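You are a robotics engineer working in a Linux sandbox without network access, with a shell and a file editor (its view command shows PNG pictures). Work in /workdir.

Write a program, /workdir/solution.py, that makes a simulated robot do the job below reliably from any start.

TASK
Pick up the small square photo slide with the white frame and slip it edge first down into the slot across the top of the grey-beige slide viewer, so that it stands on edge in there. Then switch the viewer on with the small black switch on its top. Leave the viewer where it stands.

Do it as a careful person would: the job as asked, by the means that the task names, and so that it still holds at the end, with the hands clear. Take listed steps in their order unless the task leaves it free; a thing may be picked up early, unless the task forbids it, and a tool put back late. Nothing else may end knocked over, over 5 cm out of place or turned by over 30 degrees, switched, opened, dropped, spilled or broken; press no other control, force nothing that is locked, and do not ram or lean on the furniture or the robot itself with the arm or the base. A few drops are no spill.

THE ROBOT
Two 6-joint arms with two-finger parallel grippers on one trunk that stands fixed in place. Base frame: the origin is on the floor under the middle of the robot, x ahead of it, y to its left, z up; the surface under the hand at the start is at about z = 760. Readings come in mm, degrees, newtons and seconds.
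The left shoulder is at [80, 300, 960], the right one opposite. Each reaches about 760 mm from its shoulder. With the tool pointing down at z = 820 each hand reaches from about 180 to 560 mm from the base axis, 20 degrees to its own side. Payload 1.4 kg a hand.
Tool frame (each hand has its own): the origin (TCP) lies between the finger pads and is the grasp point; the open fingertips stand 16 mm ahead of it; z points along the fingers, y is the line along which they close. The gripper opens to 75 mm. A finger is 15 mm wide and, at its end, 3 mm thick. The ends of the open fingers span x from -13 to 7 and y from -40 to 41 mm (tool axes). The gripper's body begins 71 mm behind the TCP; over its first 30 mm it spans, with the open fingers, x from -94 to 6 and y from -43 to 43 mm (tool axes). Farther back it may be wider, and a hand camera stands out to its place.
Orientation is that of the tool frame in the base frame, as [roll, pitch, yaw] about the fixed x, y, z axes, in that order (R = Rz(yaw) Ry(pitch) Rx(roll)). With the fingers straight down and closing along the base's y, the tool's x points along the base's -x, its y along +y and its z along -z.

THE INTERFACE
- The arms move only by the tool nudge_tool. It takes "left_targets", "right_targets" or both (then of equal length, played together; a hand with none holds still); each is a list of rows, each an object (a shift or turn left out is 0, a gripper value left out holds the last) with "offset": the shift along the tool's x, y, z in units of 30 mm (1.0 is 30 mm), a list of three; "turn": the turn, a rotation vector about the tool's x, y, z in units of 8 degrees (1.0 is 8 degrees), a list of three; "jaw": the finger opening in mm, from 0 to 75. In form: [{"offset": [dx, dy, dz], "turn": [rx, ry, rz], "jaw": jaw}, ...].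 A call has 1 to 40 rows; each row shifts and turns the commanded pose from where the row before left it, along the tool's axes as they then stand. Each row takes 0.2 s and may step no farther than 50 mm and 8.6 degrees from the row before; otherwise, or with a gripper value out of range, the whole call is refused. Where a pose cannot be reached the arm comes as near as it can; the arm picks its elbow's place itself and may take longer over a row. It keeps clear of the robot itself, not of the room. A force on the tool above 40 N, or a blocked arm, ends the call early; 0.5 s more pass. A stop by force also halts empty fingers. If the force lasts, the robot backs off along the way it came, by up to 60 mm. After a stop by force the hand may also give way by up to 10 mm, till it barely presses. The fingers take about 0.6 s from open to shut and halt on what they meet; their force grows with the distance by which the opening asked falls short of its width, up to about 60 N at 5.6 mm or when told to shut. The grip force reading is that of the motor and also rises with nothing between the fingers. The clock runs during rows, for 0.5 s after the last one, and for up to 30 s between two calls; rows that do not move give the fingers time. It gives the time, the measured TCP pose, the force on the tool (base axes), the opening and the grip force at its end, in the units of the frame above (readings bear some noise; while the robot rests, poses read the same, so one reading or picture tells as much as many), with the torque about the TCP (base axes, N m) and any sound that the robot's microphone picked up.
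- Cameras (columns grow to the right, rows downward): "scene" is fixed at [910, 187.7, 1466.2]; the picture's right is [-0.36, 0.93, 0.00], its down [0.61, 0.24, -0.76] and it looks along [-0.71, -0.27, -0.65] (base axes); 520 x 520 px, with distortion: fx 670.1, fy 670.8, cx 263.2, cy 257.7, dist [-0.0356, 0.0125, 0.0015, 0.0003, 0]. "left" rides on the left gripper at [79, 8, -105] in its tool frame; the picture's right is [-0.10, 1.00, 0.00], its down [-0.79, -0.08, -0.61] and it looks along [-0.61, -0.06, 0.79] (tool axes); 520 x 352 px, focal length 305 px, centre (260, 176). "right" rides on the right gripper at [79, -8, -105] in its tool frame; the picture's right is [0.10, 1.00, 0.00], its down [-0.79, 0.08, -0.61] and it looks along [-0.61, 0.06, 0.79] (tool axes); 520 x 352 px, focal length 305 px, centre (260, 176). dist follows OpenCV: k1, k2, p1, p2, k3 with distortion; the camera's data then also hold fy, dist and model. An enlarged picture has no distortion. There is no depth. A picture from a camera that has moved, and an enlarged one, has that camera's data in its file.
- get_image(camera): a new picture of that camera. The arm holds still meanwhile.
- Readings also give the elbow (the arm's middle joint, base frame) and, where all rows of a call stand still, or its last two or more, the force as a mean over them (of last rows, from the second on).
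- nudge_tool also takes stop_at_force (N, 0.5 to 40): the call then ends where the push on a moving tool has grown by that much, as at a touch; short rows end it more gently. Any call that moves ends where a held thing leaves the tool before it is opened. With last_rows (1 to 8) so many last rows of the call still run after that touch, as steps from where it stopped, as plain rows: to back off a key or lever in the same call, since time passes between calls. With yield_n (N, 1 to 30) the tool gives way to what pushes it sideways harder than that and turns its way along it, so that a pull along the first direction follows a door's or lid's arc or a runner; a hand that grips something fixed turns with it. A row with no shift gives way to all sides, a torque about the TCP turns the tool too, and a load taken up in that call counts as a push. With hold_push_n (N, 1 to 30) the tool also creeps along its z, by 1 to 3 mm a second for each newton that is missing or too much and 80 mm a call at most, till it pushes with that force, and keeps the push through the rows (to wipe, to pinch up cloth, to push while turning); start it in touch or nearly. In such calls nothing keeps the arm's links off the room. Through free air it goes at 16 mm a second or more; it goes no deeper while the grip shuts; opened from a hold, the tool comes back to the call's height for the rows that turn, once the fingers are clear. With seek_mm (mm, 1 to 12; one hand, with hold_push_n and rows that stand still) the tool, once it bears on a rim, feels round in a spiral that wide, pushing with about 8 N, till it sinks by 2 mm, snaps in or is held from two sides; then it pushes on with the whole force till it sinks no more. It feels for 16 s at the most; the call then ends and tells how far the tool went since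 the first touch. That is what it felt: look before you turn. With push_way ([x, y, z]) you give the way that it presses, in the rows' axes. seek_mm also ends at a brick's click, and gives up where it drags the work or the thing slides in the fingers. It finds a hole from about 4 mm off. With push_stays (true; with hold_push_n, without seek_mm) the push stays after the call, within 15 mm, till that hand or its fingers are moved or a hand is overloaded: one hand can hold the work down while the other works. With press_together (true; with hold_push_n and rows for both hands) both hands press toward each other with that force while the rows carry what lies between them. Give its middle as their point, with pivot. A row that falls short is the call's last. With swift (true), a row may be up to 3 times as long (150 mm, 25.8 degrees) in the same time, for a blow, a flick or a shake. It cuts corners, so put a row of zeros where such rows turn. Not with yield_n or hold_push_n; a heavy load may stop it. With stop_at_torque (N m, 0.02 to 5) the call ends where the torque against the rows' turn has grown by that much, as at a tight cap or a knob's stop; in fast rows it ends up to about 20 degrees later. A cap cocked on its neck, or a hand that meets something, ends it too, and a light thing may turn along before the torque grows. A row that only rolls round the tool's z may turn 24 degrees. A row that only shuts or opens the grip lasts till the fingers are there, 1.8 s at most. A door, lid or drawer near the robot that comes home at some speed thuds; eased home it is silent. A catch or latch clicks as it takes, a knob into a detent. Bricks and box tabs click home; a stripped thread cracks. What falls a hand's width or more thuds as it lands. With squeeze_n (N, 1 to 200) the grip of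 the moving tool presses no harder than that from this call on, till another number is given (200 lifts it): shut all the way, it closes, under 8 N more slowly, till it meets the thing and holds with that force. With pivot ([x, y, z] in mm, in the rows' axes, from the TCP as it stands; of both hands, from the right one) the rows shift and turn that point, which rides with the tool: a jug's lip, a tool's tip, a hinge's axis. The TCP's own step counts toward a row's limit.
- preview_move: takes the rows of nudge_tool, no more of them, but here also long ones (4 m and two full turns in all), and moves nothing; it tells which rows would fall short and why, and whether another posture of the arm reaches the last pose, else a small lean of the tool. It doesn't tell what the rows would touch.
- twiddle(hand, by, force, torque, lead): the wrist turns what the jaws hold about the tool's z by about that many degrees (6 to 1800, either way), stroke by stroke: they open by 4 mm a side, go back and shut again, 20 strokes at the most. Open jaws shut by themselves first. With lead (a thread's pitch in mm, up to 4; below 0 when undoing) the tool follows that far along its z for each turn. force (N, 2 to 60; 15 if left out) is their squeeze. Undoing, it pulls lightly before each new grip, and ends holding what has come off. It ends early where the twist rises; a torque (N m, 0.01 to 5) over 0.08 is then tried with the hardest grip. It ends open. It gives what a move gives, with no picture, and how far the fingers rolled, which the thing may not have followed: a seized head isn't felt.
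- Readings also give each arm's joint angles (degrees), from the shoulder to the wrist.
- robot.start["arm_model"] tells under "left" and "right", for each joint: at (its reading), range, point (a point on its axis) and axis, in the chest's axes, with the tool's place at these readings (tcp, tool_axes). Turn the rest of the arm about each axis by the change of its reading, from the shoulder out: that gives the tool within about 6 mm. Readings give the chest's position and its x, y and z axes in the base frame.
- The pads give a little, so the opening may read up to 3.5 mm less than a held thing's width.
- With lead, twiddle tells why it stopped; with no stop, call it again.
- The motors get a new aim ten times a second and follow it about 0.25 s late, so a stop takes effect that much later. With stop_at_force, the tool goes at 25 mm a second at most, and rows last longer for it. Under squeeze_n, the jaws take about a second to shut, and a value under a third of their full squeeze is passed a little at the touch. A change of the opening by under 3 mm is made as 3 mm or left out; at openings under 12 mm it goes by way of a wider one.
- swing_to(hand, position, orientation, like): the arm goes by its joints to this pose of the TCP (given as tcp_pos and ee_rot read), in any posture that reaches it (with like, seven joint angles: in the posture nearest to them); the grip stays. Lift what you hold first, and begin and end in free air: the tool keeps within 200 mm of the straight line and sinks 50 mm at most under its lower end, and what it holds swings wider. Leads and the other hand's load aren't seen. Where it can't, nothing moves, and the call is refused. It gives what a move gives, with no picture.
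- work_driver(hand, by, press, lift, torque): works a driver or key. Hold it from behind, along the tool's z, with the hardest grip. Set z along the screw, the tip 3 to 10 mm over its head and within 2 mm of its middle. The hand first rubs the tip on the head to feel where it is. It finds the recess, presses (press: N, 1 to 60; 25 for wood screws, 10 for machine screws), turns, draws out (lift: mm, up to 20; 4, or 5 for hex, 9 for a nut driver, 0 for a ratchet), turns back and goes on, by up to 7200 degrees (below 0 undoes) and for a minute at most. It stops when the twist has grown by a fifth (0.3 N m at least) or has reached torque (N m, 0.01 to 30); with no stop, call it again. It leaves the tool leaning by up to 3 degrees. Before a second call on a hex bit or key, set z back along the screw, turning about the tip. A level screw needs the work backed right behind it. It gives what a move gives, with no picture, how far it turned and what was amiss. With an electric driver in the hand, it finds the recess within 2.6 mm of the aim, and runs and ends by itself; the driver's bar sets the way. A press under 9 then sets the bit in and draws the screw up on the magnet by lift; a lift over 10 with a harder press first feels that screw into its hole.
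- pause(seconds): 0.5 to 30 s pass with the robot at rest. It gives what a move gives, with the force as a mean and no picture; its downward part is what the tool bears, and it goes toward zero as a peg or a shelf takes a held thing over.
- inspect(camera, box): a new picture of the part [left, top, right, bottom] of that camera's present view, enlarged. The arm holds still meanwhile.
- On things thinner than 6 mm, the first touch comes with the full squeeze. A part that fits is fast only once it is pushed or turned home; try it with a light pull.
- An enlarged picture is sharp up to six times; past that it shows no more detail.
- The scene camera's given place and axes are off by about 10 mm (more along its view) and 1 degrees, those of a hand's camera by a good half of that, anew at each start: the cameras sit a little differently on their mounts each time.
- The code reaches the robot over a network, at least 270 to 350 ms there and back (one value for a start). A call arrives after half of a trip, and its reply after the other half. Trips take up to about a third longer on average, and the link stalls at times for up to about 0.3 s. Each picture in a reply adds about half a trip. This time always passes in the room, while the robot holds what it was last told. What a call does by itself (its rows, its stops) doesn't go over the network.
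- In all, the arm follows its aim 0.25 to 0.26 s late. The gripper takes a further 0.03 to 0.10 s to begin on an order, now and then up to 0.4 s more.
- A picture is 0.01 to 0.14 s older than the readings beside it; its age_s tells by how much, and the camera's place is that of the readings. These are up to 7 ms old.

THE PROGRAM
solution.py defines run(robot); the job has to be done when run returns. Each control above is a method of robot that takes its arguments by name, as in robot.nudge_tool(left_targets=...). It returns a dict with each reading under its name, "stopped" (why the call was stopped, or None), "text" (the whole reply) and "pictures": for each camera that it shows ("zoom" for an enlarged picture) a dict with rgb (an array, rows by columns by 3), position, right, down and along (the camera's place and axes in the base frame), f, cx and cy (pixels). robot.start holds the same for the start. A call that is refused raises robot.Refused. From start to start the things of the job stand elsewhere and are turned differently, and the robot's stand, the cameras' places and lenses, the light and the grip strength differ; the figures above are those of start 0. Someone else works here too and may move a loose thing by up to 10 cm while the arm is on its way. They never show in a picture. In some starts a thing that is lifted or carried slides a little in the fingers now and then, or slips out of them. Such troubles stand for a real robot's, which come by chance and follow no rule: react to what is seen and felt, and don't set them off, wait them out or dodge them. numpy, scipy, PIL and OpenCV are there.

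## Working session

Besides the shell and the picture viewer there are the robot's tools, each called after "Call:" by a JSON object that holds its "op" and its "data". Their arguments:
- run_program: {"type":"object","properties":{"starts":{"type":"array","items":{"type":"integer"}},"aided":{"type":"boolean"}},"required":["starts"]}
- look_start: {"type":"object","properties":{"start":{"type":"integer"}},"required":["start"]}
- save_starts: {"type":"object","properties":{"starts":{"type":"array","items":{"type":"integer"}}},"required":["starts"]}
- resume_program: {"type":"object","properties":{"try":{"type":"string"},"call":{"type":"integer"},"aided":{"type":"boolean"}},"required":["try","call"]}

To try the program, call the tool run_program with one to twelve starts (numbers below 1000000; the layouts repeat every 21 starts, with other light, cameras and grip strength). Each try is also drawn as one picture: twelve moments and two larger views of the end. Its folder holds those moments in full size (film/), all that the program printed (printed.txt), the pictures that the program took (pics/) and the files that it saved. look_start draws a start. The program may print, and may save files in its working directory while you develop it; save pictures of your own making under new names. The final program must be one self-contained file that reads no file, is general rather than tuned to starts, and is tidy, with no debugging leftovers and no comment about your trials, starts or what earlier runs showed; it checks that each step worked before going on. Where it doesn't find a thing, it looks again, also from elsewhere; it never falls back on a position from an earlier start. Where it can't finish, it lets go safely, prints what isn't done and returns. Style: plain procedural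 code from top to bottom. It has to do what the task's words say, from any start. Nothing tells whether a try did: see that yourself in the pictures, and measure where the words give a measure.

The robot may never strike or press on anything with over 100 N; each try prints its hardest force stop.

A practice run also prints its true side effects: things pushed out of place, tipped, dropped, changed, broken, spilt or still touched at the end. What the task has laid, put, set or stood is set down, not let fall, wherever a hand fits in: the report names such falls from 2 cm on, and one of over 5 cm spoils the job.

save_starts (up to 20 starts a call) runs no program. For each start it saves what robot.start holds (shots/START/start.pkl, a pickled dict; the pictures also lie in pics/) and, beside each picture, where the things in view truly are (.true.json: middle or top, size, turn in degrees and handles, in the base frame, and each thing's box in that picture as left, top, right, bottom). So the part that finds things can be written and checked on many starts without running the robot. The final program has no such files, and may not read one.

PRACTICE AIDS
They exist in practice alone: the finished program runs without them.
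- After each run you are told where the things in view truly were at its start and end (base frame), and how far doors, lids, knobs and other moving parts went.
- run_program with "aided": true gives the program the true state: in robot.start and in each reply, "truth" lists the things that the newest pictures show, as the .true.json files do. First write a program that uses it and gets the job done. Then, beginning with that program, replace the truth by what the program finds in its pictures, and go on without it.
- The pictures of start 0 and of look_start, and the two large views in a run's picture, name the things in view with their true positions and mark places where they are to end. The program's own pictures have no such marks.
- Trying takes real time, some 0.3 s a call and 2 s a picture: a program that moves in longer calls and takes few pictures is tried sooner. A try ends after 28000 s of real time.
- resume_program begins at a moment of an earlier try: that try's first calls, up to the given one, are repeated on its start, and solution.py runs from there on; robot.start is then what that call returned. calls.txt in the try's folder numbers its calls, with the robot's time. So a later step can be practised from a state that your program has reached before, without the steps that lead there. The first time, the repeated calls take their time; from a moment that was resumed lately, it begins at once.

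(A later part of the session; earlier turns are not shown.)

```bash
cd /workdir; ls dev; wc -l dev/p*.py; cat dev/build.sh; cat dev/p0_models.py
```

```text
base0.py
build.sh
common.py
dbg.py
e1.py
e2.py
e3.py
e4.py
e5.py
e6.py
e7.py
kin.py
old_p1.py
p0_models.py
p1_motion.py
p2_vision.py
p3_plan.py
p4_look.py
p5_task.py
sheet.py
showfit.py
showlog.py
t1.py
t10.py
t11.py
t12.py
t13.py
t14.py
t15.py
t16.py
t17.py
t18.py
t2.py
t3.py
t4.py
t5.py
t6.py
t7.py
t8.py
t9.py
   23 dev/p0_models.py
  199 dev/p1_motion.py
  240 dev/p2_vision.py
  129 dev/p3_plan.py
  114 dev/p4_look.py
  232 dev/p5_task.py
  937 total
cd /workdir/dev
cat p0_models.py p1_motion.py p2_vision.py p3_plan.py p4_look.py p5_task.py $1 > ../solution.py
python3 -c "import ast;ast.parse(open('/workdir/solution.py').read())"
import cv2
import numpy as np
from scipy.spatial.transform import Rotation

UP = np.array([0.0, 0.0, 1.0])
TABLE = 760.0
DEAD_BAND = np.array([0.18, 0.52, 0.22, 0.0, 0.35, 0.0])

SLIDE, THICK, OUTLINE = 50.0, 3.0, 1.0
FLOOR, MOUTH = 22.0, 50.0
BLOCKS = [((3.5, -50, 0), (78.5, 50, 85.5), 7.5),
          ((-33.5, -50, 0), (-3.5, 50, MOUTH), 3.5),
          ((-3.5, 28, FLOOR), (3.5, 50, MOUTH), 0.0),
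          ((-3.5, -50, FLOOR), (3.5, -28, MOUTH), 0.0)]
ROCKER = np.array([47.0, 25.0, 85.0])
FINGER = [(16, -9, 3), (-2, -18, 8), (-32, -46, 21), (-52, -72, 28), (-62, -94, 29), (-71, -94, 29)]
TIP = np.array([5.0, 1.58, 14.0])
HEEL, TOE = np.array([-9.0, 0.0, 16.0]), np.array([6.0, 0.0, 16.0])
HAND_BOXES = [((-94, -75, -101), (6, 75, -71)), ((-75, -32, -250), (-15, 32, -101)),
              ((-130, -35, -220), (-45, 35, -150)), ((6, -28, -122), (96, 28, -88))]

BITE, HOVER, APPROACH_JAW = 9.0, 45.0, 66.0
GOOD_LEANS, OTHER_LEANS = (30, 25, 20), (0, 10, -10, -20, -30)
```

```bash
cd /workdir; cat dev/p1_motion.py
```

```text
class Setback(Exception):
    """A step did not work out; the text says what was seen or felt."""


# ---------------------------------------------------------------- poses

def turn(degrees):
    return Rotation.from_rotvec(degrees, degrees=True).as_matrix()


def turn_of(matrix):
    return Rotation.from_matrix(matrix[:3, :3]).as_rotvec(degrees=True)


def pose(place=(0, 0, 0), axes=np.eye(3)):
    result = np.eye(4)
    result[:3, :3], result[:3, 3] = axes, place
    return result


def carry(frame, points):
    return np.asarray(points, float) @ frame[:3, :3].T + frame[:3, 3]


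def shifted(frame, by):
    return pose(by) @ frame


def gap(start, goal):
    """Shift (mm) and turn (degrees) from one pose to another, in base axes."""
    return np.r_[goal[:3, 3] - start[:3, 3], turn_of(goal[:3, :3] @ start[:3, :3].T)]


def stepped(start, step):
    return pose(start[:3, 3] + step[:3], turn(step[3:]) @ start[:3, :3])


def unit(vectors):
    return vectors / np.maximum(np.linalg.norm(vectors, axis=-1, keepdims=True), 1e-9)


def leaning(heading, lean):
    """Tool axes with the camera's side toward the heading and the fingers leaning that way."""
    return turn([0, 0, heading]) @ turn([0, -lean, 0]) @ np.diag([1.0, -1.0, -1.0])


def levelling(up):
    """The least turn that makes this direction vertical."""
    axis = np.cross(up, UP)
    return turn(unit(axis) * np.degrees(np.arctan2(np.linalg.norm(axis), up[2])))


# ---------------------------------------------------------------- arms

def make_arm(robot, hand):
    model = robot.start["arm_model"][hand]
    used = np.linalg.norm(model["axis"], axis=1) > 0.5
    chest = pose(robot.start["chest position"], np.array(robot.start["chest axes"]).T)
    arm = {"robot": robot, "hand": hand, "side": 1 if hand == "left" else -1,
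           "home": np.array(model["at"])[used], "range": np.array(model["range"])[used],
           "points": carry(chest, model["point"])[used],
           "axes": unit(np.array(model["axis"])[used] @ chest[:3, :3].T),
           "tool": chest @ pose(model["tcp"], turn(turn_of(np.array(model["tool_axes"]).T))),
           "tilt": np.eye(3), "way": np.zeros(6), "held": None, "parked": False}
    arm["joints"] = arm["aim"] = arm["home"]
    take_readings(arm, robot.start)
    arm["aim"] = arm["joints"]
    arm["lens"] = robot.start["pictures"][hand]
    arm["eye"] = np.linalg.inv(arm["read"]) @ camera_pose(arm["lens"])
    return arm


def forward(arm, joints):
    """Tool pose at these joint angles, and its change per degree of each joint."""
    chain, points, axes = np.eye(4), [], []
    turns = turn(arm["axes"] * (joints - arm["home"])[:, None])
    for point, axis, rotation in zip(arm["points"], arm["axes"], turns):
        points.append(carry(chain, point))
        axes.append(chain[:3, :3] @ axis)
        chain = chain @ pose(point - rotation @ point, rotation)
    tool = chain @ arm["tool"]
    return tool, np.c_[np.radians(np.cross(axes, tool[:3, 3] - points)), axes].T


def solve(arm, goal, joints, margin=2.0):
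    """Joint angles for a pose as the motors read it, or None out of reach."""
    weight = np.array([1, 1, 1, 4, 4, 4.0])
    low, high = arm["range"][:, 0] + margin, arm["range"][:, 1] - margin
    for _ in range(30):
        tool, slope = forward(arm, joints)
        miss, slope = gap(tool, goal) * weight, slope * weight[:, None]
        if np.abs(miss).max() < 0.01:
            return joints
        step = np.linalg.solve(slope.T @ slope + 0.01 * np.eye(6), slope.T @ miss)
        joints = np.clip(joints + step / max(1.0, np.abs(step).max() / 20), low, high)
    return None


def take_readings(arm, reply):
    hand = arm["hand"]
    axes = Rotation.from_euler("xyz", reply[hand + "_ee_rot"], degrees=True).as_matrix()
    arm["read"] = pose(reply[hand + "_tcp_pos"], axes)
    arm["jaw"] = reply[hand + "_grip_width"]
    arm["force"] = np.array(reply[hand + "_contact_force"])
    arm["reply"] = reply
    joints = solve(arm, arm["read"], arm["joints"], margin=-10.0)
    arm["joints"] = arm["joints"] if joints is None else joints


def righted(arm, read):
    """A pose as the motors read it, corrected by the tilt that the camera last measured."""
    return pose(read[:3, 3], arm["tilt"] @ read[:3, :3])


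def tool_pose(arm):
    return righted(arm, arm["read"])


def eye_pose(arm):
    return tool_pose(arm) @ arm["eye"]


def joints_for(arm, goal, near=None, margin=2.0):
    as_read = pose(goal[:3, 3], arm["tilt"].T @ goal[:3, :3])
    return solve(arm, as_read, arm["joints"] if near is None else near, margin)


def play(arm, aims, jaw=None, **options):
    """Send a list of joint aims as rows."""
    last, rows, arm["parked"] = forward(arm, arm["aim"])[0], [], False
    for aim in aims:
        goal = forward(arm, aim)[0]
        whole, start = gap(last, goal), last
        count = int(max(np.linalg.norm(whole[:3]) / 45, np.linalg.norm(whole[3:]) / 8.3)) + 1
        for part in range(1, count + 1):
            here = stepped(start, whole * part / count)
            step = np.linalg.inv(last) @ here
            rows.append({"offset": (step[:3, 3] / 30).tolist(), "turn": (turn_of(step) / 8).tolist()})
            last = here
    if jaw is not None:
        rows[0]["jaw"] = float(jaw)
    for first in range(0, len(rows), 40):
        reply = arm["robot"].nudge_tool(**{arm["hand"] + "_targets": rows[first:first + 40]}, **options)
        take_readings(arm, reply)
        if reply["stopped"] or "out of reach" in reply["text"]:
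            arm["aim"], arm["way"] = arm["joints"], np.zeros(6)
            raise Setback(reply["stopped"] or "the arm fell short of a pose")
    arm["aim"] = aims[-1]


def set_jaw(arm, jaw, **options):
    play(arm, [arm["aim"]] * 5, jaw, **options)


def follow(arm, path, jaw=None, gain=1.0):
    """Go through a list of joint angles, leading each joint by its friction's dead band."""
    start = arm["joints"]
    base = arm["aim"] - DEAD_BAND * arm["way"]
    aims, last = [], start
    for joints in path:
        way = np.clip((joints - last) * len(path) / 0.4, -1, 1)
        arm["way"] = arm["way"] + np.abs(way) * (np.sign(way) - arm["way"])
        aims.append(base + gain * (joints - start) + DEAD_BAND * arm["way"])
        last = joints
    low, high = arm["range"][:, 0] + 0.5, arm["range"][:, 1] - 0.5
    play(arm, [np.clip(aim, low, high) for aim in aims], jaw)


def glide(arm, goal, pace=10.0, gain=1.0):
    """Go straight to a pose, pace mm a row."""
    start, path = tool_pose(arm), [arm["joints"]]
    whole = gap(start, goal)
    count = int(max(np.linalg.norm(whole[:3]) / pace, np.linalg.norm(whole[3:]) / 6)) + 1
    for part in range(1, count + 1):
        path.append(joints_for(arm, stepped(start, whole * part / count), path[-1], margin=0.5))
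        if path[-1] is None:
            raise Setback("a pose is out of the arm's reach")
    follow(arm, path[1:], gain=gain)


def settle(arm, goal, pace=10.0, within=1.0):
    """Glide to a pose and correct until the readings agree with it."""
    for attempt in range(4):
        glide(arm, goal, pace, gain=0.6 if attempt else 1.0)
        miss = gap(tool_pose(arm), goal)
        if np.abs(miss[:3]).max() < within and np.abs(miss[3:]).max() < within / 2:
            return


def sweep(start, goal):
    count = int(np.abs(goal - start).max() / 5) + 1
    return [start + (goal - start) * part / count for part in range(1, count + 1)]


def camera_pose(picture):
    axes = np.c_[picture["right"], picture["down"], picture["along"]]
    return pose(picture["position"], turn(turn_of(axes)))
```

```bash
cd /workdir; cat dev/p2_vision.py
```

```text
# ---------------------------------------------------------------- shapes

def viewer_distance(points):
    """Distance from the viewer's surface, for points in the viewer's frame."""
    distances = []
    for low, high, radius in BLOCKS:
        out = np.maximum(np.add(low, radius) - points, points - np.subtract(high, radius))
        distances.append(np.linalg.norm(np.maximum(out, 0), axis=-1) + np.minimum(out.max(axis=-1), 0) - radius)
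    return np.min(distances, axis=0)


def box_edges(low, high, radius, eye, piece):
    """Pieces of a rounded box's edges, seen from the eye.

    A piece is its two ends, how vague it is (mm), and 1 if its left side is known to be the brighter.
    """
    low, high, found = np.add(low, radius), np.subtract(high, radius), []
    for along in range(3):
        across = [(along + 1) % 3, (along + 2) % 3]
        for signs in np.array([(1, 1), (1, -1), (-1, 1), (-1, -1)]):
            core = np.where(signs > 0, high[across], low[across])
            sight = eye[across] - core
            if (sight * signs > radius).all():
                normal, vague = unit(signs), radius / 3
            else:
                share = min(radius / np.linalg.norm(sight), 1.0)
                sideways = unit(sight)[::-1] * [-1, 1] * np.sqrt(1 - share ** 2)
                normal, vague = share * unit(sight) + sideways * np.sign(sideways @ signs), radius / 40
                if (normal * signs < 0).any():
                    continue
            marks = np.linspace(low[along] + 0.7, high[along] - 0.7, int((high[along] - low[along]) / piece) + 2)
            points = np.zeros((len(marks), 3))
            points[:, along], points[:, across] = marks, core + radius * normal
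            found += [np.r_[first, second, vague, 0] for first, second in zip(points, points[1:])]
    return found


def viewer_edges(eye):
    edges = np.array([edge for block in BLOCKS for edge in box_edges(*block, eye, 11.0)])
    middles = (edges[:, :3] + edges[:, 3:6]) / 2
    edges[middles[:, 2] < 5, 6] = 1.5
    sight = middles[:, None] + unit(eye - middles)[:, None] * np.geomspace(0.7, 130, 45)[:, None]
    return edges[viewer_distance(sight).min(axis=1) > -0.15]


def rectangle_edges(length, width, height, polarity):
    corners = np.array([(1, 1), (-1, 1), (-1, -1), (1, -1), (1, 1)]) * (length / 2, width / 2)
    marks = np.linspace(0.05, 0.95, 6)[:, None]
    sides = [first + marks * (second - first) for first, second in zip(corners, corners[1:])]
    return np.array([np.r_[first, height, second, height, 0, polarity]
                     for side in sides for first, second in zip(side, side[1:])])


def finger_sections(jaw, side):
    """Corners of the finger's cross sections from tip to root, in the tool's frame."""
    return np.array([[(x, side * (jaw / 2 + y), z) for x in (back, 6.5) for y in (0, thick)]
                     for z, back, thick in FINGER])


# ---------------------------------------------------------------- pictures

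def project(picture, points):
    """Pixels of points given in the camera's frame."""
    depth = np.maximum(points[..., 2:], 1e-3)
    return points[..., :2] / depth * picture["f"] + [picture["cx"] - 0.5, picture["cy"] - 0.5]


def rays(picture, pixels):
    flat = (np.asarray(pixels, float) - [picture["cx"] - 0.5, picture["cy"] - 0.5]) / picture["f"]
    return np.concatenate([flat, np.ones_like(flat[..., :1])], axis=-1)


def sample(image, pixels):
    """Colours at these pixels; not a number outside the picture."""
    flat = np.clip(pixels, -9, 9999).reshape(-1, pixels.shape[-2], 2).astype(np.float32)
    colours = cv2.remap(image, flat, None, cv2.INTER_LINEAR, borderValue=[np.nan] * 3)
    return colours.reshape(pixels.shape[:-1] + image.shape[2:])


def uncovered(picture, hulls):
    """The picture's colours, blanked behind these point sets (camera frame)."""
    mask = np.zeros(picture["rgb"].shape[:2], np.uint8)
    for points in hulls:
        cv2.fillConvexPoly(mask, cv2.convexHull(np.int32(np.clip(project(picture, points), -9999, 9999))), 1)
    image = picture["rgb"].astype(np.float32)
    image[cv2.dilate(mask, np.ones((3, 3), np.uint8), iterations=int(picture["f"] / 150)) > 0] = np.nan
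    return image


def hand_hulls(eye, jaw):
    sections = [finger_sections(jaw, side) for side in (1, -1)]
    parts = [finger[index:index + 2].reshape(-1, 3) for finger in sections for index in range(len(FINGER) - 1)]
    parts.append([(x, y, z) for x in (-94, 6) for y in (-75, 75) for z in (-68, -90)])
    return [carry(np.linalg.inv(eye), points) for points in parts]


def finger_tips(picture):
    """Pixels of the two fingers' outermost corners, dark against the table."""
    grey = cv2.GaussianBlur(picture["rgb"].max(axis=2).astype(np.float32), (0, 0), 0.8)
    grey = grey[:grey.shape[0] * 3 // 4]
    tips, half = [], grey.shape[1] // 2
    for left in (0, half):
        part = grey[:, left:left + half]
        level = np.percentile(part[-40:], 10), np.percentile(part[:half // 2], 50)
        for _ in range(2):
            count, labels = cv2.connectedComponents(np.uint8(part < np.mean(level)))
            width = np.bincount(labels[-1], minlength=count)[1:]
            if not width.any():
                return None
            rows, columns = np.nonzero(labels == width.argmax() + 1)
            top = rows < rows.min() + 6
            row, column = rows[top].mean(), columns[top].mean()
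            near = part[max(int(row) - 12, 0):int(row) + 24, max(int(column) - 16, 0):int(column) + 16]
            level = np.percentile(near, [5, 70])
        tips.append([column + left, row])
    return np.array(tips)


def eye_from_tips(picture, eye, jaw):
    """The camera's pose on the tool, corrected so that it sees the fingertips where they are."""
    tips = finger_tips(picture)
    if tips is None:
        return None
    first, second = rays(picture, tips) @ eye[:3, :3].T
    normal = unit(np.cross(first, second))
    closing = unit([0, 1, 0] - normal * normal[1])
    righting = turn(np.degrees(np.cross(closing, [0, 1, 0])))
    span = jaw + 2 * TIP[1]
    depths = np.linalg.lstsq(np.c_[-first, second], closing * span, rcond=None)[0]
    place = [TIP[0], -span / 2, TIP[2]] - righting @ first * depths[0]
    if np.linalg.norm(place - eye[:3, 3]) > 35 or closing[1] < np.cos(np.radians(3)):
        return None
    return pose(place, righting @ eye[:3, :3])


def edge_profiles(picture, frame, edges, reach):
    """For each edge piece, the contrast at each offset across it and its motion per pose step."""
    points = edges[:, None, :3] + (edges[:, None, 3:6] - edges[:, None, :3]) * np.linspace(0, 1, 15)[:, None]
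    pixels = project(picture, carry(frame, points))
    normals = unit(pixels[:, -1] - pixels[:, 0])[:, ::-1] * [1, -1]
    offsets = np.arange(-reach - 1, reach + 2)
    colours = sample(picture["clear"], pixels[:, :, None] + normals[:, None, None] * offsets[:, None]).mean(axis=1)
    change = colours[:, 2:] - colours[:, :-2]
    polarity = edges[:, 7:]
    contrast = np.where(polarity, np.maximum(change @ [0.3, 0.5, 0.9] * polarity, 0), np.linalg.norm(change, axis=2))
    moved = [project(picture, carry(frame @ stepped(np.eye(4), step), points[:, 7])) for step in np.eye(6) * 0.1]
    return contrast, np.einsum("pnk,nk->np", moved - pixels[:, 7], normals) * 10


def fit_edges(picture, guess, edges_for, spread):
    """Fit a thing's pose (camera frame) to the edges in a picture.

    spread is the guess's uncertainty along and about the thing's axes. Gives the pose, the share
    of its visible edges that were found, and the uncertainty that is left.
    """
    frame, spread, random = guess, np.array(spread, float), np.random.default_rng(0)
    scale = picture["f"] / np.linalg.norm(guess[:3, 3])
    for narrowing in (1.0, 0.4, 0.15):
        edges = edges_for(np.linalg.inv(frame)[:3, 3])
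        reach = int(np.clip(3 * scale * narrowing * spread[:3].max(), 6, 90))
        contrast, slope = edge_profiles(picture, frame, edges, reach)
        strength = np.nan_to_num(contrast / (contrast + 25), nan=0.15)
        strength = cv2.GaussianBlur(strength, (0, 1), 0.6 + reach / 30)
        so_far = gap(np.eye(4), np.linalg.inv(guess) @ frame)
        middle, cover = np.zeros(6), np.diag((spread * narrowing * 1.2) ** 2)
        for _ in range(4):
            steps = np.r_[[middle], random.multivariate_normal(middle, cover, 3000)]
            columns = np.clip(np.rint(steps @ slope.T).astype(int) + reach, 0, 2 * reach)
            score = strength[np.arange(len(edges)), columns].sum(axis=1)
            score -= 0.1 * (((steps + so_far) / spread) ** 2).sum(axis=1)
            best = steps[np.argsort(-score)[:40]]
            middle, cover = best[0], np.cov(best.T)
        frame = frame @ stepped(np.eye(4), middle)
    for reach in (5, 3, 3):
        edges = edges_for(np.linalg.inv(frame)[:3, 3])
        contrast, slope = edge_profiles(picture, frame, edges, reach)
        seen = np.isfinite(contrast).all(axis=1)
        contrast, slope, vague = contrast[seen], slope[seen], edges[seen, 6] * scale
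        peak = np.argmax(contrast[:, 1:-1] * np.hanning(2 * reach + 5)[3:-3], axis=1) + 1
        before, at, after = [contrast[np.arange(len(peak)), peak + shift] for shift in (-1, 0, 1)]
        miss = peak - reach + np.clip((after - before) / np.maximum(2 * (2 * at - before - after), 1e-6), -1, 1)
        noise = np.sqrt(0.35 ** 2 + vague ** 2 + (6 / (at + 0.1)) ** 2)
        so_far, step = gap(np.eye(4), np.linalg.inv(guess) @ frame), np.zeros(6)
        for _ in range(6):
            weight = 1 / (noise ** 2 + (miss - slope @ step) ** 2 / 2)
            knowledge = slope.T @ (slope * weight[:, None]) + np.diag(spread ** -2)
            step = np.linalg.solve(knowledge, slope.T @ (weight * miss) - so_far / spread ** 2)
        frame = frame @ stepped(np.eye(4), step)
    found = (at > 9) & (np.abs(miss - slope @ step) < 1 + vague)
    return frame, found.sum() / max(len(found), 12), np.sqrt(np.diag(np.linalg.inv(knowledge)))


def viewer_guesses(picture, camera):
    """The poses on the table (camera frame) where the viewer's outline best meets the picture's edges."""
    shade = cv2.GaussianBlur(np.log(picture["clear"].mean(axis=2) + 20), (0, 0), 2.0)
    slopes = np.dstack(np.gradient(shade)[::-1])
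    edges = viewer_edges(np.array([-150.0, 0.0, 250.0]))
    edges = edges[np.linalg.norm(edges[:, :3] - edges[:, 3:6], axis=1) > 8][::2]
    places = np.mgrid[330:660:6, -210:250:6, TABLE:TABLE + 1].reshape(3, -1).T
    found = []
    for heading in range(-36, 37, 12):
        ends = edges[:, :6].reshape(-1, 2, 3) @ turn([0, 0, heading]).T + places[:, None, None]
        pixels = project(picture, carry(np.linalg.inv(camera), ends))
        along, slope = unit(pixels[:, :, 1] - pixels[:, :, 0]), sample(slopes, pixels.mean(axis=2))
        across = np.abs(np.sum(slope[..., ::-1] * along * [1, -1], axis=2)) - np.abs(np.sum(slope * along, axis=2))
        score = np.nan_to_num(across / (np.abs(across) + 0.02), nan=0.05).mean(axis=1)
        found += [(score[index], pose(places[index], turn([0, 0, heading]))) for index in np.argsort(-score)[:30]]
    guesses = []
    for _, guess in sorted(found, key=lambda entry: -entry[0]):
        if all(np.linalg.norm(gap(guess, other)) > 20 for other in guesses):
            guesses.append(guess)
    return [np.linalg.inv(camera) @ guess for guess in guesses[:5]]


def white_squares(picture):
    """Corner pixels of bright four-sided patches."""
    white = cv2.GaussianBlur(picture["rgb"].min(axis=2), (0, 0), 0.7)
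    found = []
    for level in np.linspace(np.percentile(white, 20), white.max() - 3, 22):
        contours = cv2.findContours(np.uint8(white > level), cv2.RETR_CCOMP, cv2.CHAIN_APPROX_SIMPLE)[0]
        for contour in contours:
            if len(contour) < 4 or cv2.contourArea(contour, True) > -120:
                continue
            hull = cv2.convexHull(contour)
            corners = cv2.approxPolyN(hull, 4).reshape(-1, 2).astype(np.float32) if len(hull) >= 4 else []
            if len(corners) != 4 or cv2.contourArea(contour) < 0.85 * cv2.contourArea(corners):
                continue
            if all(np.abs(corners.mean(axis=0) - other.mean(axis=0)).max() > 2 for other in found):
                found.append(corners[::-1] if cv2.contourArea(corners, True) > 0 else corners)
    return found


def square_poses(picture, corners):
    """Poses (camera frame) of the slide's upper face that fit four corner pixels."""
    square = np.array([(-1, 1, 0), (1, 1, 0), (1, -1, 0), (-1, -1, 0)]) * SLIDE / 2
    _, turns, places, _ = cv2.solvePnPGeneric(square, rays(picture, corners[::-1])[:, :2].copy(), np.eye(3), None,
                                              flags=cv2.SOLVEPNP_IPPE_SQUARE)
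    return [pose(place.ravel(), cv2.Rodrigues(rotation)[0]) for rotation, place in zip(turns, places)]
```

```bash
cd /workdir; cat dev/p3_plan.py dev/p4_look.py
```

```text
# ---------------------------------------------------------------- planning

def square(frame, margin=0.0):
    """Corners of the slide at this pose, moved out by a margin."""
    return carry(frame, np.array([(1, 1, 0), (1, -1, 0), (-1, -1, 0), (-1, 1, 0)]) * (SLIDE / 2 + margin))


def hand_points(jaw, held=None):
    """Points all over the fingers, the gripper's body, its camera, the wrist and a held slide."""
    points = [] if held is None else [square(held)]
    for side in (1, -1):
        sections = finger_sections(jaw, side)
        rings = np.linspace(sections[:-1], sections[1:], 4)
        points.append(np.linspace(rings[:, :, :2], rings[:, :, 2:], 6).reshape(-1, 3))
    for low, high in HAND_BOXES:
        marks = [np.linspace(first, last, int((last - first) / 22) + 2) for first, last in zip(low, high)]
        points.append(np.reshape(np.meshgrid(*marks), (3, -1)).T)
    return np.concatenate(points)


def room(tool, viewer, points):
    """Least distance of these points on the tool from the viewer and its switch."""
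    if viewer is None:
        return carry(tool, points)[:, 2].min() - TABLE - ROCKER[2]
    points = carry(np.linalg.inv(viewer) @ tool, points)
    return min(viewer_distance(points).min(), np.linalg.norm(points - ROCKER, axis=1).min() - 14)


def route(arm, end, viewer, points):
    """Joint angles on the way to these, with the shoulder lifted to pass over things, or None."""
    best, least = None, np.inf
    for lift in (0, 7, 14, 21, 28):
        raised = np.array([0, -lift, 0, 0, 0, 0])
        corners = [arm["joints"], arm["joints"] + raised, end + raised, end] if lift else [arm["joints"], end]
        path = [joints for first, second in zip(corners, corners[1:]) for joints in sweep(first, second)]
        tools = [righted(arm, forward(arm, joints)[0]) for joints in path]
        spaces = np.array([min(room(tool, viewer, points), carry(tool, points)[:, 2].min() - TABLE) for tool in tools])
        cost = (np.maximum(45 - spaces, 0) ** 2).sum() / 45 + lift / 2
        if spaces.min() > 8 and cost < least:
            best, least = path, cost
    return best


def travel(arm, goal, viewer, jaw=None):
    end = joints_for(arm, goal, arm["home"])
    points = hand_points(max(arm["jaw"], jaw or 0), arm["held"])
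    path = None if end is None else route(arm, end, viewer, points)
    if path is None:
        raise Setback("there is no clear way to a pose")
    follow(arm, path, jaw)


def headroom(arm, start, joints, most=110):
    """How far the hand can rise straight up from a pose."""
    for height in range(0, most, 10):
        joints = joints_for(arm, shifted(start, (height + 10) * UP), joints, margin=4.0)
        if joints is None:
            return height
    return most


def heading_of(frame):
    return np.degrees(np.arctan2(frame[1, 0], frame[0, 0]))


def quarters(slide):
    return [slide @ pose(axes=turn([0, 0, angle])) for angle in (0, 90, 180, 270)]


def grip_for(lean):
    """The tool's pose in the slide's frame: a fingertip at each side, down on the table.

    At a lean that suits the slot the fingers take the rear end, and the slide's x points to the free one.
    """
    axes = leaning(0, lean)
    tip = [BITE - SLIDE / 2 if lean in SLOT_LEANS else 0.0, 0.0, -THICK / 2]
    return pose(tip - axes @ (HEEL if lean >= 0 else TOE), axes)


def grip_cost(arm, grip, viewer):
    """How awkward it is to come straight down to this pose; infinite if it can't be done."""
    joints = joints_for(arm, grip, arm["home"], margin=5.0)
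    top = 0 if joints is None else headroom(arm, grip, joints)
    if top < 40:
        return np.inf
    points = hand_points(APPROACH_JAW)
    spaces = [room(shifted(grip, height * UP), viewer, points) for height in np.linspace(0, top, 5)]
    if min(spaces) < 8 or spaces[-1] < 25:
        return np.inf
    return np.abs(joints - arm["home"]).max() / 20 + max(25 - min(spaces), 0) + (110 - top) / 15


def best_grip(arms, slide, viewer):
    """The arm (the first one by preference), side of the slide and lean that serve best."""
    options = []
    for rank, arm in enumerate(arms):
        for lean in SLOT_LEANS + OTHER_LEANS:
            extra = 6 * rank + (SLOT_LEANS[0] - lean if lean in SLOT_LEANS else 22 + abs(lean) / 4)
            options += [(grip_cost(arm, side @ grip_for(lean), viewer) + extra, arm, side, lean)
                        for side in quarters(slide)]
    cost, arm, side, lean = min(options, key=lambda option: option[0])
    if cost == np.inf:
        raise Setback("no hand can get at the slide where it lies")
    return arm, side, lean


def resting_place(arm, viewer):
    """Where on the table beside the viewer the held slide can be laid and then taken to suit the slot."""
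    options, side = [], arm["side"]
    for ahead, aside in [(-35, 170), (-35, 210), (-5, 190), (-5, 240)]:
        place = [viewer[0, 3] + ahead, side * max(side * viewer[1, 3] + aside, aside), TABLE + THICK / 2]
        for heading in range(65, 160, 15):
            slide = pose(place, turn([0, 0, -side * heading]))
            again = max(grip_cost(arm, slide @ pose(axes=turn([0, 0, error])) @ grip_for(SLOT_LEANS[0]), viewer)
                        for error in (-8, 8))
            options += [(again + grip_cost(arm, laid @ np.linalg.inv(arm["held"]), viewer) / 2, laid)
                        for laid in quarters(slide) if again < np.inf]
    cost, laid = min(options + [(np.inf, None)], key=lambda option: option[0])
    if cost == np.inf:
        raise Setback("there is no place to lay the slide")
    return laid


def in_slot(x, z, tip):
    """The slide's pose in the viewer's frame, with its lower edge here and its top tipped off the wall."""
    axes = turn([0, -tip, 0]) @ STANDING
    return pose([x, 0, z] - axes[:, 0] * SLIDE / 2, axes)


# ---------------------------------------------------------------- looking

def look(arm, points=None, hidden=()):
    """A picture from the hand, enlarged around these points if any.

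    The fingers are blanked in it, and so is what lies behind each set of hidden points.
    """
    size, camera = np.array(arm["lens"]["rgb"].shape[1::-1], float), np.linalg.inv(eye_pose(arm))
    low, share = np.zeros(2), 1.0
    if points is not None:
        pixels = np.clip(project(arm["lens"], carry(camera, points)), 0, size)
        share = np.clip((np.ptp(pixels, axis=0) / size).max(), 0.2, 1.0)
        low = np.clip((pixels.min(axis=0) + pixels.max(axis=0) - share * size) / 2, 0, (1 - share) * size)
    reply = arm["robot"].inspect(camera=arm["hand"], box=np.r_[low, low + share * size].round(1).tolist())
    picture = reply["pictures"]["zoom"]
    hulls = hand_hulls(arm["eye"], arm["jaw"]) + [carry(camera, hull) for hull in hidden]
    picture["clear"] = uncovered(picture, hulls)
    return picture


def corners_of(viewer, low, high):
    return carry(viewer, np.reshape(np.meshgrid(*zip(low, high)), (3, -1)).T)


def behind_slide(arm):
    return [] if arm["held"] is None else [square(tool_pose(arm) @ arm["held"], 1.5)]


def calibrate(arm):
    """Find the camera's true place on the hand from where it sees the fingertips."""
    height, width = arm["lens"]["rgb"].shape[:2]
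    box, eyes = [width / 4, height / 4, width * 3 / 4, height * 3 / 4], []
    for jaw in (None, 55, 75, 55, 75):
        if jaw:
            follow(arm, [joints_for(arm, shifted(tool_pose(arm), [8, 0, 0]))] * 3, jaw)
        picture = arm["robot"].inspect(camera=arm["hand"], box=box)["pictures"]["zoom"]
        eye = eye_from_tips(picture, arm["eye"], arm["jaw"])
        if eye is not None and any(np.abs(gap(eye, other)).max() < 1.2 for other in eyes):
            arm["eye"] = stepped(eye, gap(eye, eyes[-1]) / 2)
            return
        eyes += [] if eye is None else [eye]
    raise Setback("the hand's camera does not show its fingertips")


def level_by(arm, seen, trust=1.0):
    """Right the arm's tilt by a level thing that its camera sees; gives that thing's pose."""
    arm["tilt"] = turn(trust * turn_of(levelling((eye_pose(arm) @ seen)[:3, 2]))) @ arm["tilt"]
    thing = eye_pose(arm) @ seen
    return pose(thing[:3, 3], levelling(thing[:3, 2]) @ thing[:3, :3])


def find_viewer(arm, picture):
    """The viewer's pose if this picture, taken from above, shows it."""
    fits = [fit_edges(picture, guess, viewer_edges, [8, 6, 8, 3, 3, 5])
            for guess in viewer_guesses(picture, eye_pose(arm))]
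    seen, share, _ = max(fits, key=lambda fit: fit[1])
    viewer = eye_pose(arm) @ seen
    if share > 0.77 and viewer[2, 2] > 0.985 and abs(viewer[2, 3] - TABLE) < 30:
        return level_by(arm, seen)
    return None


def track_viewer(arm, viewer, spread, trust):
    """The viewer's pose from a new picture, starting from where it is thought to be."""
    picture = look(arm, corners_of(viewer, (-34, -58, 35), (40, 58, 90)) if spread[0] < 5 else None, behind_slide(arm))
    seen, share, _ = fit_edges(picture, np.linalg.inv(eye_pose(arm)) @ viewer, viewer_edges, spread)
    if share < 0.62:
        raise Setback("the viewer is not seen where it was")
    return level_by(arm, seen, trust)


def find_slide(arm, picture, expected=None):
    """The pose of a slide that lies flat in this picture, if it shows one."""
    camera, outline = eye_pose(arm), rectangle_edges(SLIDE, SLIDE, OUTLINE, 1)
    guesses = [guess for corners in white_squares(picture) for guess in square_poses(picture, corners)]
    guesses = [guess for guess in guesses if (camera @ guess)[2, 2] > 0.9 and abs((camera @ guess)[2, 3] - TABLE) < 35]
    guesses = sorted(guesses, key=lambda guess: -(camera @ guess)[2, 2])[:4]
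    for guess in guesses + ([] if expected is None else [np.linalg.inv(camera) @ expected]):
        seen, share, doubt = fit_edges(picture, guess, lambda eye: outline, [2, 2, 4, 5, 5, 2])
        if share > 0.8 and (camera @ seen)[2, 2] > 0.975:
            return level_by(arm, seen, 1 / (1 + (doubt[3:5].max() / 0.9) ** 4))
    return None


def fit_slide(arm, slide, spread, hidden=()):
    """The pose of the slide near this one, against any background, or None if it isn't there."""
    picture = look(arm, square(slide, 8), hidden)
    guess, outline = np.linalg.inv(eye_pose(arm)) @ slide, rectangle_edges(SLIDE, SLIDE, OUTLINE, 0)
    printed = [np.r_[outline, rectangle_edges(*window, THICK / 2, -1)] for window in WINDOWS]
    for faces in (printed, [outline]):
        fits = [fit_edges(picture, guess, lambda eye: edges, spread) for edges in faces]
        seen, share, _ = max(fits, key=lambda fit: fit[1])
        if share > 0.7:
            return eye_pose(arm) @ seen
    return None


def check_hold(arm, hidden=()):
    """Make sure that the slide is between the fingers, and see how it sits there."""
    if abs(arm["jaw"] - SLIDE + 1) > 2.5:
        raise Setback("the fingers do not hold the slide by its edges")
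    slide = fit_slide(arm, tool_pose(arm) @ arm["held"], [4, 1, 1.5, 3, 6, 2], hidden)
    if slide is not None:
        arm["held"] = np.linalg.inv(tool_pose(arm)) @ slide
    return slide is not None


def stands_in_slot(arm, viewer):
    slide = fit_slide(arm, viewer @ in_slot(0, FLOOR, 0), [2, 2, 1.5, 1, 4, 2], [corners_of(viewer, *BLOCKS[1][:2])])
    if slide is None:
        return False
    return np.abs((np.linalg.inv(viewer) @ slide)[:3, 3] - [0, 0, FLOOR + SLIDE / 2]).max() < 5
```

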